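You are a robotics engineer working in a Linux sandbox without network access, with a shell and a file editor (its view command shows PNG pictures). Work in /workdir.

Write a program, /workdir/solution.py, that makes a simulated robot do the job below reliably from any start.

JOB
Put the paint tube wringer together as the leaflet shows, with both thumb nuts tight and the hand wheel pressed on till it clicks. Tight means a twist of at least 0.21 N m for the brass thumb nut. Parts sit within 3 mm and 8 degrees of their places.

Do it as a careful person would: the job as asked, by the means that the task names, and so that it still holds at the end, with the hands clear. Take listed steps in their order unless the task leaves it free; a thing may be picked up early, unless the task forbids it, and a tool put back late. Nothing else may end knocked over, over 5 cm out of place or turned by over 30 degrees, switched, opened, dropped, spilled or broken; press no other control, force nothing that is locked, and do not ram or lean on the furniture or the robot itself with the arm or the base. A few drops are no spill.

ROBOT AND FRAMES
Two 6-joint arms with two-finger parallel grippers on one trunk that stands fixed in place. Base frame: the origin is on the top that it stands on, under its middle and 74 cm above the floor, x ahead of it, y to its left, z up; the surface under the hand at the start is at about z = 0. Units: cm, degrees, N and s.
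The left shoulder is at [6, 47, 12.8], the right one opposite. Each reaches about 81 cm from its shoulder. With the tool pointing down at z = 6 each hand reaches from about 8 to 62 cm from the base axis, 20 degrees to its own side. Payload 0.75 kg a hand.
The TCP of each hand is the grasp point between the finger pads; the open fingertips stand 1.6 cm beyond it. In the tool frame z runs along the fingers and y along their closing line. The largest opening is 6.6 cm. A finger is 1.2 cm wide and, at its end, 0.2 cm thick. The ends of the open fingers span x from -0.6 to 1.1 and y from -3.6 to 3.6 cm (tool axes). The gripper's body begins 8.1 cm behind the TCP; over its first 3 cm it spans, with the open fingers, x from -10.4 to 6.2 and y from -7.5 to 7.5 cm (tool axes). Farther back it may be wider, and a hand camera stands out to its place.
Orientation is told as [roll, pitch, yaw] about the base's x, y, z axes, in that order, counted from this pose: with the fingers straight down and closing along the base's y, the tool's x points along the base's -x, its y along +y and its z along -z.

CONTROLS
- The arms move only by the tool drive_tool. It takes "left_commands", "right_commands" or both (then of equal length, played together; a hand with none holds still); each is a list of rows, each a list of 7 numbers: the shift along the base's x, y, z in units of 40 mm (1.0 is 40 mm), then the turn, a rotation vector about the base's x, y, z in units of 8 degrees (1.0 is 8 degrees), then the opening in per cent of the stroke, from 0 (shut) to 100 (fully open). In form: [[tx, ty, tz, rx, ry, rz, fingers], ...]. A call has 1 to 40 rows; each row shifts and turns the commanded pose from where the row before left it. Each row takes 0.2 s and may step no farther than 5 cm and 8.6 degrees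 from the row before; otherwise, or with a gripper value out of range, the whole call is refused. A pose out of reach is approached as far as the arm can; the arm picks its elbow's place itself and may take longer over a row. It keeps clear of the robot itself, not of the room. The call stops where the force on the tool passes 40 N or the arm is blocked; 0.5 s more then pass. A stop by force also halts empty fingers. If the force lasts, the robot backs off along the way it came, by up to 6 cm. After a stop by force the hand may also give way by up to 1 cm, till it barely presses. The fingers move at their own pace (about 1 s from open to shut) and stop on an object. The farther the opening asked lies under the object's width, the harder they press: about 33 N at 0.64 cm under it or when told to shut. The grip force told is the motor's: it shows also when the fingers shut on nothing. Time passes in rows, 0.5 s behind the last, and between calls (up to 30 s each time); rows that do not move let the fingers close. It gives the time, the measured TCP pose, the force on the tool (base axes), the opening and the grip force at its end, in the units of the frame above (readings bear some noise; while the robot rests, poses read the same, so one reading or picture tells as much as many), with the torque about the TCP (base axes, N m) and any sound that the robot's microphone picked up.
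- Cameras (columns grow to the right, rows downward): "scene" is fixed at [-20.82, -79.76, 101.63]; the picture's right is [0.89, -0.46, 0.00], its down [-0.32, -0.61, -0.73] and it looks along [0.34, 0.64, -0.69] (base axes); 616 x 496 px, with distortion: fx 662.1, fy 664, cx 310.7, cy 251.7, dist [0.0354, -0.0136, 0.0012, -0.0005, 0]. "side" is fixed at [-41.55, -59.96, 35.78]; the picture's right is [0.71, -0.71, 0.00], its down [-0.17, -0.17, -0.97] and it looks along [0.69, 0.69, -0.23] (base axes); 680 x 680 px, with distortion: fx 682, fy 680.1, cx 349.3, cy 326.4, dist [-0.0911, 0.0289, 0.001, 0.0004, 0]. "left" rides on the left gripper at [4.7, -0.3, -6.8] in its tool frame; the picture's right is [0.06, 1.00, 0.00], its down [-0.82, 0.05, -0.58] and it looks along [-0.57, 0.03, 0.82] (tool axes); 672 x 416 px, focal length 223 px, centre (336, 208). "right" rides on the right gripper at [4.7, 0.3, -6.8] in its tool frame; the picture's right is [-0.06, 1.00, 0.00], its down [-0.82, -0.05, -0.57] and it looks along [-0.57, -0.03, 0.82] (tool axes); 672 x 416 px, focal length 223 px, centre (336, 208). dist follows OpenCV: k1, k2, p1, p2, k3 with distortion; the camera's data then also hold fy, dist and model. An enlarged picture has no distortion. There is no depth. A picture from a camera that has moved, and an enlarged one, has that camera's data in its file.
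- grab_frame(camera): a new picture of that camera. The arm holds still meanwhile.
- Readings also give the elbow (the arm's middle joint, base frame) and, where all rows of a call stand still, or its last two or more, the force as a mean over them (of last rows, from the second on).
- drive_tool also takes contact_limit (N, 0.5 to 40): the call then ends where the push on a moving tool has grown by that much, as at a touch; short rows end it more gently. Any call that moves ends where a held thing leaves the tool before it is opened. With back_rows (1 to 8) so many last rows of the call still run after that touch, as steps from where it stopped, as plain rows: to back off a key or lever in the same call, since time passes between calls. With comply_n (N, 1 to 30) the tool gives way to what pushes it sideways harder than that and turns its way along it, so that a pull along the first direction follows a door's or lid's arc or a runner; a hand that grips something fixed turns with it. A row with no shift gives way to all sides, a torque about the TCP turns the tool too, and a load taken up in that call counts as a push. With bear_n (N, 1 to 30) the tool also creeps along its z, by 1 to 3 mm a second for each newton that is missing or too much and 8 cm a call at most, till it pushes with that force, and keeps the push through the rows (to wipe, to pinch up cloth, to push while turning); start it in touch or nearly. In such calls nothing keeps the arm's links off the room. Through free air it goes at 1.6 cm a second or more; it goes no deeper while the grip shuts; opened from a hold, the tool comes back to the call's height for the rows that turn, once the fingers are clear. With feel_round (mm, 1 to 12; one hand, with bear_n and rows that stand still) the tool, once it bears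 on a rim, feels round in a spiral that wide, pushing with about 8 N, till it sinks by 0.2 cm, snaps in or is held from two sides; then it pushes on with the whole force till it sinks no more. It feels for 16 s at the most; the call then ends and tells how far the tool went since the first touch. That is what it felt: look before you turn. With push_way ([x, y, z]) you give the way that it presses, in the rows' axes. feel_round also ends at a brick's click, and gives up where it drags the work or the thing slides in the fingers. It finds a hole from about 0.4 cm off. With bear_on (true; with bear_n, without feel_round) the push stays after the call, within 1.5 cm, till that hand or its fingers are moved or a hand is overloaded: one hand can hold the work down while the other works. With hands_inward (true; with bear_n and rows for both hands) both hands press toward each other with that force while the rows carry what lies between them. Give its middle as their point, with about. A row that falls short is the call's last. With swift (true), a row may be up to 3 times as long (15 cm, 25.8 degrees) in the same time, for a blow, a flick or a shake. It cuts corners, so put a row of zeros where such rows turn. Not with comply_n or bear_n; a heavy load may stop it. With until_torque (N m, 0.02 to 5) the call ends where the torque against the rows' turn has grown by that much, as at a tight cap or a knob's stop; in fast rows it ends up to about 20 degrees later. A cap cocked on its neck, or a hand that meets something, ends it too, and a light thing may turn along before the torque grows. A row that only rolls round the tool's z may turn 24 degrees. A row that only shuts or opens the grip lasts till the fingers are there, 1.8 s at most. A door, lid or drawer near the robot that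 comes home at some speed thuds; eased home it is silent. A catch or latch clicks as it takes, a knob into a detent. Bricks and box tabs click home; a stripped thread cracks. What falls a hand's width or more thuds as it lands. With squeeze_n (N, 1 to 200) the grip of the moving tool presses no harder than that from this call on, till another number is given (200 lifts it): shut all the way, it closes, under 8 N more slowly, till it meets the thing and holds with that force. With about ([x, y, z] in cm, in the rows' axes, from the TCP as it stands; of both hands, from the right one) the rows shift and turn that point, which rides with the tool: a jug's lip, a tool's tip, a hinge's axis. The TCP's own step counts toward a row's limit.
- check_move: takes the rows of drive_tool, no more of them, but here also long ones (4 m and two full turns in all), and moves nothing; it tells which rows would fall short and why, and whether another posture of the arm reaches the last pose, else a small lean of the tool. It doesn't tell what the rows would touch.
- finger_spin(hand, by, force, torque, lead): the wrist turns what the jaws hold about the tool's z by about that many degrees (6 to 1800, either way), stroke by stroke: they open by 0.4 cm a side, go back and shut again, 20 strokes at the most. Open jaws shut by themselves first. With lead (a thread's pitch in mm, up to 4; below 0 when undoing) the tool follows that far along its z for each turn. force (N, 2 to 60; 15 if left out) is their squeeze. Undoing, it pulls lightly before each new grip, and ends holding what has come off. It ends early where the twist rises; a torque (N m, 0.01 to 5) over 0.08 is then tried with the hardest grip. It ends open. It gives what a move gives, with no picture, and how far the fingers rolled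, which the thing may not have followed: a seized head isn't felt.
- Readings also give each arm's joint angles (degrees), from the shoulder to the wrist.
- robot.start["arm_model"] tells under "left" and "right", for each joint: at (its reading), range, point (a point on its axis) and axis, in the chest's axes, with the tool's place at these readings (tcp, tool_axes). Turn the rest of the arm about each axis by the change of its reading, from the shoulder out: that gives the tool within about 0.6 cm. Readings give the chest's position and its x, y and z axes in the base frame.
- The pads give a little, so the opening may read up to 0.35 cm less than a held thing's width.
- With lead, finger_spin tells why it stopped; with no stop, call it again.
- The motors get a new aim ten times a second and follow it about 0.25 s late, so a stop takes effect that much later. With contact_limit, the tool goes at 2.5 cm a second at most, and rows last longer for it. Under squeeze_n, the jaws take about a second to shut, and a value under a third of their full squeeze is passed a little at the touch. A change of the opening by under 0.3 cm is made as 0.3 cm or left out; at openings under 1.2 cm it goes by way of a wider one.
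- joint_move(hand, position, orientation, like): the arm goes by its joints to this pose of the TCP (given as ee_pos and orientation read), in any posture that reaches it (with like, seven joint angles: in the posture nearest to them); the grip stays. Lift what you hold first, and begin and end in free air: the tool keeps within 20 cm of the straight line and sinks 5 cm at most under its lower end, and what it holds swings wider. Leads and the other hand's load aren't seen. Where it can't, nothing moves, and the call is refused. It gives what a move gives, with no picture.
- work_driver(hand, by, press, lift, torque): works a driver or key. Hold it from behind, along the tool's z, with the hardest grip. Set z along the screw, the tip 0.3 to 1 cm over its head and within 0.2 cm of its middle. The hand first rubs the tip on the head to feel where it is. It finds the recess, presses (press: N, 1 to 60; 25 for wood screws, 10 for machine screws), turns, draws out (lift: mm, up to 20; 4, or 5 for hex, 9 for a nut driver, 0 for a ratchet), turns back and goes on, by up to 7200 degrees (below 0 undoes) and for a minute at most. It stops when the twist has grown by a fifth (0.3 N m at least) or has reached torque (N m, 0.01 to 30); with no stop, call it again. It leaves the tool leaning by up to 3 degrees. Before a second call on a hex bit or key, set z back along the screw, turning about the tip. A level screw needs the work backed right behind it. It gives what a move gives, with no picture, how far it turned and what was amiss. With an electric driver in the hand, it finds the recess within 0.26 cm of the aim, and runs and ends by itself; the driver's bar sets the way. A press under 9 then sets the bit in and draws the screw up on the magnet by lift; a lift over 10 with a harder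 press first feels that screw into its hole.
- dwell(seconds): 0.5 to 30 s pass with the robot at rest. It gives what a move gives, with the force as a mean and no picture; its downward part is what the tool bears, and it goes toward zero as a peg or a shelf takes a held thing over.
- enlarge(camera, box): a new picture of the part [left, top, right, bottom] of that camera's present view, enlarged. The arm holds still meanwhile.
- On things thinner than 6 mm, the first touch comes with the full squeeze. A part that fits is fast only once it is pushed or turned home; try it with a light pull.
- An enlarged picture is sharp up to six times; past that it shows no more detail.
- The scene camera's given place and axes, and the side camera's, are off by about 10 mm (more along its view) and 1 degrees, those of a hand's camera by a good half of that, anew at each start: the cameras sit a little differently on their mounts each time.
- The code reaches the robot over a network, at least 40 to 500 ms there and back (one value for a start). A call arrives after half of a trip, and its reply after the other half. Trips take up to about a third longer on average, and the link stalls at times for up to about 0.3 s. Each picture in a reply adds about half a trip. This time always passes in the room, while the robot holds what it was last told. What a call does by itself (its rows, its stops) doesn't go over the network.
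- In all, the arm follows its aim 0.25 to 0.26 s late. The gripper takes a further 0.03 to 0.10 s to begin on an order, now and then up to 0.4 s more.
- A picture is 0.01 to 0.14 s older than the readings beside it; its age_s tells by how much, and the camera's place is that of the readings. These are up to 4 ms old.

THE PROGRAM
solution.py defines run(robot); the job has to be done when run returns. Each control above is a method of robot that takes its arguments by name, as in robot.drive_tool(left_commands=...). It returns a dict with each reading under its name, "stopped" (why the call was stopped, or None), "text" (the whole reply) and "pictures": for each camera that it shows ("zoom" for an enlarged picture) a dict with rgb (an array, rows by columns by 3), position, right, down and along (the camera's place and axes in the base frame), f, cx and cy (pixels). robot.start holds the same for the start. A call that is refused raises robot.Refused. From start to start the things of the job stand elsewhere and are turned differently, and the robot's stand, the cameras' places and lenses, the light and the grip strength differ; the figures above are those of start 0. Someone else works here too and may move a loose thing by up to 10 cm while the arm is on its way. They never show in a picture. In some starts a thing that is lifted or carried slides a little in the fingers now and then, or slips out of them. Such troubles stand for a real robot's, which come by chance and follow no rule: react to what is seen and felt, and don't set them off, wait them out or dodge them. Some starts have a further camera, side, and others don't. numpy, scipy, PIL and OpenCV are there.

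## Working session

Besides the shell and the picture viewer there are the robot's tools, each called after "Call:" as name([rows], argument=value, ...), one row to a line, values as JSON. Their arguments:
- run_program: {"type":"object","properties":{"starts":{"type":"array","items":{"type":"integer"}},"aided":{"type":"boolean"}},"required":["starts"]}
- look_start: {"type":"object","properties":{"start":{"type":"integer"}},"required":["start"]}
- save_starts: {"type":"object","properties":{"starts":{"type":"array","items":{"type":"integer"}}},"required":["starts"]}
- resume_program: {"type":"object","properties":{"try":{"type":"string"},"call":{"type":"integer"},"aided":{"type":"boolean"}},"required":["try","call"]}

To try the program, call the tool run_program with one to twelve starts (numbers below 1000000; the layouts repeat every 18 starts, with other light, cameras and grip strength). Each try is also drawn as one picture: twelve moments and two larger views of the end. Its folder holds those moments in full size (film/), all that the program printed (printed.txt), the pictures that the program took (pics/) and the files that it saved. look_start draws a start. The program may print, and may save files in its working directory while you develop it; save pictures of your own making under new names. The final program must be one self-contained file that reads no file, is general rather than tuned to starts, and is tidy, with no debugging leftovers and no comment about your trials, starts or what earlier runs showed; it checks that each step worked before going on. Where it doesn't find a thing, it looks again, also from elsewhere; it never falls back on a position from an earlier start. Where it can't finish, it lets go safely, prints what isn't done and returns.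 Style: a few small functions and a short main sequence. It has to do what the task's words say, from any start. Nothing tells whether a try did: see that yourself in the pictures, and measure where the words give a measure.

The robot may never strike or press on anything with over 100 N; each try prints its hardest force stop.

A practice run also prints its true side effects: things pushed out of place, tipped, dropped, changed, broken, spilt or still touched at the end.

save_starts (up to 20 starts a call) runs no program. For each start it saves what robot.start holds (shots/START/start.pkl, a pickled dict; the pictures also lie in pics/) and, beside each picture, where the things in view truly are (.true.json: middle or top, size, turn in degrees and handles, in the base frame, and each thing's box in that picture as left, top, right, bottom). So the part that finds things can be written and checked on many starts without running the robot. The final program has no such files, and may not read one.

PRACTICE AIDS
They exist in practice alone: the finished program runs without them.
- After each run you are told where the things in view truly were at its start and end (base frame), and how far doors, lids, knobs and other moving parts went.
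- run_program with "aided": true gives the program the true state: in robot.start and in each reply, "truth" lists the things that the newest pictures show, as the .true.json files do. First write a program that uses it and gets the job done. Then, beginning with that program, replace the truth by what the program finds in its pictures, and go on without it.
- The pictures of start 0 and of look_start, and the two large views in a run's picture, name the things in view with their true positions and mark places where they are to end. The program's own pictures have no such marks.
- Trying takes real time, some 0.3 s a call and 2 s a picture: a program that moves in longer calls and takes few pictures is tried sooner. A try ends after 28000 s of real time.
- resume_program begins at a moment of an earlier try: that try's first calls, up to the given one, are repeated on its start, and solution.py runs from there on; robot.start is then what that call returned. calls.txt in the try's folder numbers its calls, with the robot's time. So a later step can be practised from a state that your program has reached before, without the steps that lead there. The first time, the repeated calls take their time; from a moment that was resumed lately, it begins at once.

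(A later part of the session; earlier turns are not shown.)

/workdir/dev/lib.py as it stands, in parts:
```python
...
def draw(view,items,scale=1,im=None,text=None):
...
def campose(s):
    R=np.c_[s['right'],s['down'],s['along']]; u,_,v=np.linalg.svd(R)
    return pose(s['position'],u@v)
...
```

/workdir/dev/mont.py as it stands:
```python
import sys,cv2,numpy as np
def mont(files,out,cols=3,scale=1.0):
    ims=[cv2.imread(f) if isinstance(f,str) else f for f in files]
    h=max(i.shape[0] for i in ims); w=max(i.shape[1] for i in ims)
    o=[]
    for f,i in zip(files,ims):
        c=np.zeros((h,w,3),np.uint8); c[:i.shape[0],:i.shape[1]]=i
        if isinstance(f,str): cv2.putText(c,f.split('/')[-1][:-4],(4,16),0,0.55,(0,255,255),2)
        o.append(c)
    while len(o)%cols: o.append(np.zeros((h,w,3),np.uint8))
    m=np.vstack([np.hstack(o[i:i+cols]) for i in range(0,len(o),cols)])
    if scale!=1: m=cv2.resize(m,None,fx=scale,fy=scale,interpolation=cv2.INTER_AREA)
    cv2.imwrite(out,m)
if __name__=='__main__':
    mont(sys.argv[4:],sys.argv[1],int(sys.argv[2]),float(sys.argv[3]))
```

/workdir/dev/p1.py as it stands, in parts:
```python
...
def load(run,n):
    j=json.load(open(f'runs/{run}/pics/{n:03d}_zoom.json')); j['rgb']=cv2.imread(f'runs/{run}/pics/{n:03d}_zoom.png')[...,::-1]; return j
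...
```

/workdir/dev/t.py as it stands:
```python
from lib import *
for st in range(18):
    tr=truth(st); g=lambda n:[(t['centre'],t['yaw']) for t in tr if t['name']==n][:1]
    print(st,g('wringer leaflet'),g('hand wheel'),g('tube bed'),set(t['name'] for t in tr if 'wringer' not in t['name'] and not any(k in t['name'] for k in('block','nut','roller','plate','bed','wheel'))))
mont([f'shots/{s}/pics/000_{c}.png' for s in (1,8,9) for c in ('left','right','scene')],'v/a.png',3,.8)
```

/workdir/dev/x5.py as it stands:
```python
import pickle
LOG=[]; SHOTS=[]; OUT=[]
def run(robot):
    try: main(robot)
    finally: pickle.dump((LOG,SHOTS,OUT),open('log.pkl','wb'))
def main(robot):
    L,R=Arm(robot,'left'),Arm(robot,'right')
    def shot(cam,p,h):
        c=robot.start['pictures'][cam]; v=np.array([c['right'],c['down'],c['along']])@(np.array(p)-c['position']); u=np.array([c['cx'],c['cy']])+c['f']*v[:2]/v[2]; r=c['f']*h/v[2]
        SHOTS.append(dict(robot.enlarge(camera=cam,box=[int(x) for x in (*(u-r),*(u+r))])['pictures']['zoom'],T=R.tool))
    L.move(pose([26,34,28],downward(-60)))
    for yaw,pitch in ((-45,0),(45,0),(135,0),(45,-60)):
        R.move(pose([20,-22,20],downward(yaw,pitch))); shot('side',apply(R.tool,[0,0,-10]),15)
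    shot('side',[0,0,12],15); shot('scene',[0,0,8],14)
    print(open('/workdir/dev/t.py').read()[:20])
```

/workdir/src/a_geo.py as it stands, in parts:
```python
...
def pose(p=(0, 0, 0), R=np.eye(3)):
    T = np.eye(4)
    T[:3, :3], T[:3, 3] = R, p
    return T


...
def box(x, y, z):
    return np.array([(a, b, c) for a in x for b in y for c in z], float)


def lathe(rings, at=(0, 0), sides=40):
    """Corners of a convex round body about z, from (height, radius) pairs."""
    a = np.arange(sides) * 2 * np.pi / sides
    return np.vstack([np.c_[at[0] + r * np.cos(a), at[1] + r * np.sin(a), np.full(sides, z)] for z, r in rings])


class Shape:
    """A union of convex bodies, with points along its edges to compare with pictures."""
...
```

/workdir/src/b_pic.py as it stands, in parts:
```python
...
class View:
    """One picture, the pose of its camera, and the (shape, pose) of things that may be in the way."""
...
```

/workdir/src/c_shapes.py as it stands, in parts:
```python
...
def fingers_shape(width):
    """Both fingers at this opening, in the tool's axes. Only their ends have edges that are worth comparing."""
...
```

Call:
run_program(starts=[0], aided=true)

```text
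start 0: the program crashed; ended at 19 s after 9 calls; force stops 0; side effects: none; picture: runs/013_start0/film.png
truly, at the start (base frame, cm): brass roller middle [25.0, 28.2, 2.4], turned -54.0 degrees; steel roller middle [31.5, 29.0, 2.4], turned -55.0 degrees; white spacer block middle [19.7, 12.4, 0.7], turned 11.0 degrees; red pressure block middle [22.6, -14.8, 1.3], turned -112.0 degrees; white spacer block middle [19.5, -9.8, 0.7], turned -176.0 degrees; red pressure block middle [17.2, -24.1, 0.7], turned 146.0 degrees; bridge plate middle [39.5, 29.0, 1.8], turned -90.0 degrees; tube bed middle [39.4, -4.3, 3.0], turned -109.0 degrees; brass thumb nut middle [10.3, 0.6, 0.7], turned -158.0 degrees; brass thumb nut middle [31.5, -20.9, 1.3], turned 115.0 degrees; hand wheel middle [47.0, -21.3, 1.7], turned 150.0 degrees; wringer frame middle [29.0, 9.0, 6.5], turned -90.0 degrees; wringer board middle [33.0, 9.0, 1.3], turned -90.0 degrees; wringer leaflet middle [58.6, 6.8, 13.3], turned -88.0 degrees
truly, at the end (base frame, cm): brass roller middle [25.0, 28.2, 2.4], turned -54.0 degrees; steel roller middle [31.5, 29.0, 2.4], turned -55.0 degrees; white spacer block middle [19.7, 12.4, 0.7], turned 11.0 degrees; red pressure block middle [22.6, -14.8, 1.3], turned -112.0 degrees; white spacer block middle [19.5, -9.8, 0.7], turned -176.0 degrees; red pressure block middle [17.2, -24.1, 0.7], turned 146.0 degrees; bridge plate middle [39.5, 29.0, 1.8], turned -90.0 degrees; tube bed middle [39.4, -4.3, 3.0], turned -109.0 degrees; brass thumb nut middle [10.3, 0.6, 0.7], turned -158.0 degrees; brass thumb nut middle [31.5, -20.9, 1.3], turned 115.0 degrees; hand wheel middle [47.0, -21.3, 1.7], turned 150.0 degrees; wringer frame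 middle [29.0, 9.0, 6.5], turned -90.0 degrees; wringer board middle [33.0, 9.0, 1.3], turned -90.0 degrees
Traceback (most recent call last):
  File "solution.py", line 336, in run
    try: main(robot)
         ~~~~^^^^^^^
  File "solution.py", line 345, in main
    R.move(pose([20,-22,20],downward(yaw,pitch))); shot('side',apply(R.tool,[0,0,-10]),15)
                                                   ~~~~^^^^^^^^^^^^^^^^^^^^^^^^^^^^^^^^^^^
  File "solution.py", line 342, in shot
    SHOTS.append(dict(robot.enlarge(camera=cam,box=[int(x) for x in (*(u-r),*(u+r))])['pictures']['zoom'],T=R.tool))
                      ~~~~~~~~~~~~~^^^^^^^^^^^^^^^^^^^^^^^^^^^^^^^^^^^^^^^^^^^^^^^^^^
Refused: 693 is not a number from 0 to 680
```

```bash
cd /workdir; sed -i "s|        SHOTS.append(dict(robot.enlarge|        u=np.clip(u,r,np.array(c['rgb'].shape[1::-1])-r); SHOTS.append(dict(robot.enlarge|; s/pose(\[20,-22,20\]/pose([22,-14,20]/" dev/x5.py; cat dev/geo.py dev/arm0.py dev/x5.py > solution.py
```

```text
(no output)
```

Call:
run_program(starts=[0], aided=true)

```text
start 0: the program ran to its end; ended at 20 s after 11 calls; force stops 0; side effects: none; picture: runs/014_start0/film.png
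truly, at the start (base frame, cm): brass roller middle [25.0, 28.2, 2.4], turned -54.0 degrees; steel roller middle [31.5, 29.0, 2.4], turned -55.0 degrees; white spacer block middle [19.7, 12.4, 0.7], turned 11.0 degrees; red pressure block middle [22.6, -14.8, 1.3], turned -112.0 degrees; white spacer block middle [19.5, -9.8, 0.7], turned -176.0 degrees; red pressure block middle [17.2, -24.1, 0.7], turned 146.0 degrees; bridge plate middle [39.5, 29.0, 1.8], turned -90.0 degrees; tube bed middle [39.4, -4.3, 3.0], turned -109.0 degrees; brass thumb nut middle [10.3, 0.6, 0.7], turned -158.0 degrees; brass thumb nut middle [31.5, -20.9, 1.3], turned 115.0 degrees; hand wheel middle [47.0, -21.3, 1.7], turned 150.0 degrees; wringer frame middle [29.0, 9.0, 6.5], turned -90.0 degrees; wringer board middle [33.0, 9.0, 1.3], turned -90.0 degrees; wringer leaflet middle [58.6, 6.8, 13.3], turned -88.0 degrees
truly, at the end (base frame, cm): brass roller middle [25.0, 28.2, 2.4], turned -54.0 degrees; steel roller middle [31.5, 29.0, 2.4], turned -55.0 degrees; white spacer block middle [19.7, 12.4, 0.7], turned 11.0 degrees; red pressure block middle [22.6, -14.8, 1.3], turned -112.0 degrees; white spacer block middle [19.5, -9.8, 0.7], turned -176.0 degrees; red pressure block middle [17.2, -24.1, 0.7], turned 146.0 degrees; bridge plate middle [39.5, 29.0, 1.8], turned -90.0 degrees; tube bed middle [39.4, -4.3, 3.0], turned -109.0 degrees; brass thumb nut middle [10.3, 0.6, 0.7], turned -158.0 degrees; brass thumb nut middle [31.5, -20.9, 1.3], turned 115.0 degrees; hand wheel middle [47.0, -21.3, 1.7], turned 150.0 degrees; wringer frame middle [29.0, 9.0, 6.5], turned -90.0 degrees; wringer board middle [33.0, 9.0, 1.3], turned -90.0 degrees; wringer leaflet middle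 [58.6, 6.8, 13.3], turned -88.0 degrees
from lib import *
fo
```

```bash
cd /workdir; cat > dev/t.py <<'E'
from lib import *
S=pickle.load(open('runs/014_start0/log.pkl','rb'))[1]; ims=[]
B=Shape([box((-10.4,6.2),(-7.5,7.5),(-11.1,-8.1))],.3); MA=Shape([lathe([(0,4.5),(4,4.5)]),box((-.1,.1),(-.1,.1),(4,20))],.3)
for k,s in enumerate(S):
    v=View(s,campose(s)); v.rgb=(255*(v.rgb/255.)**.55).astype(np.uint8); ims.append(draw(v,[(B,s['T']),(fingers_shape(6.6),s['T'])] if k<4 else [(MA,pose())]))
mont(ims,'v/a.png',3,.8)
E
python3 dev/t.py
```

```text
(no output)
```

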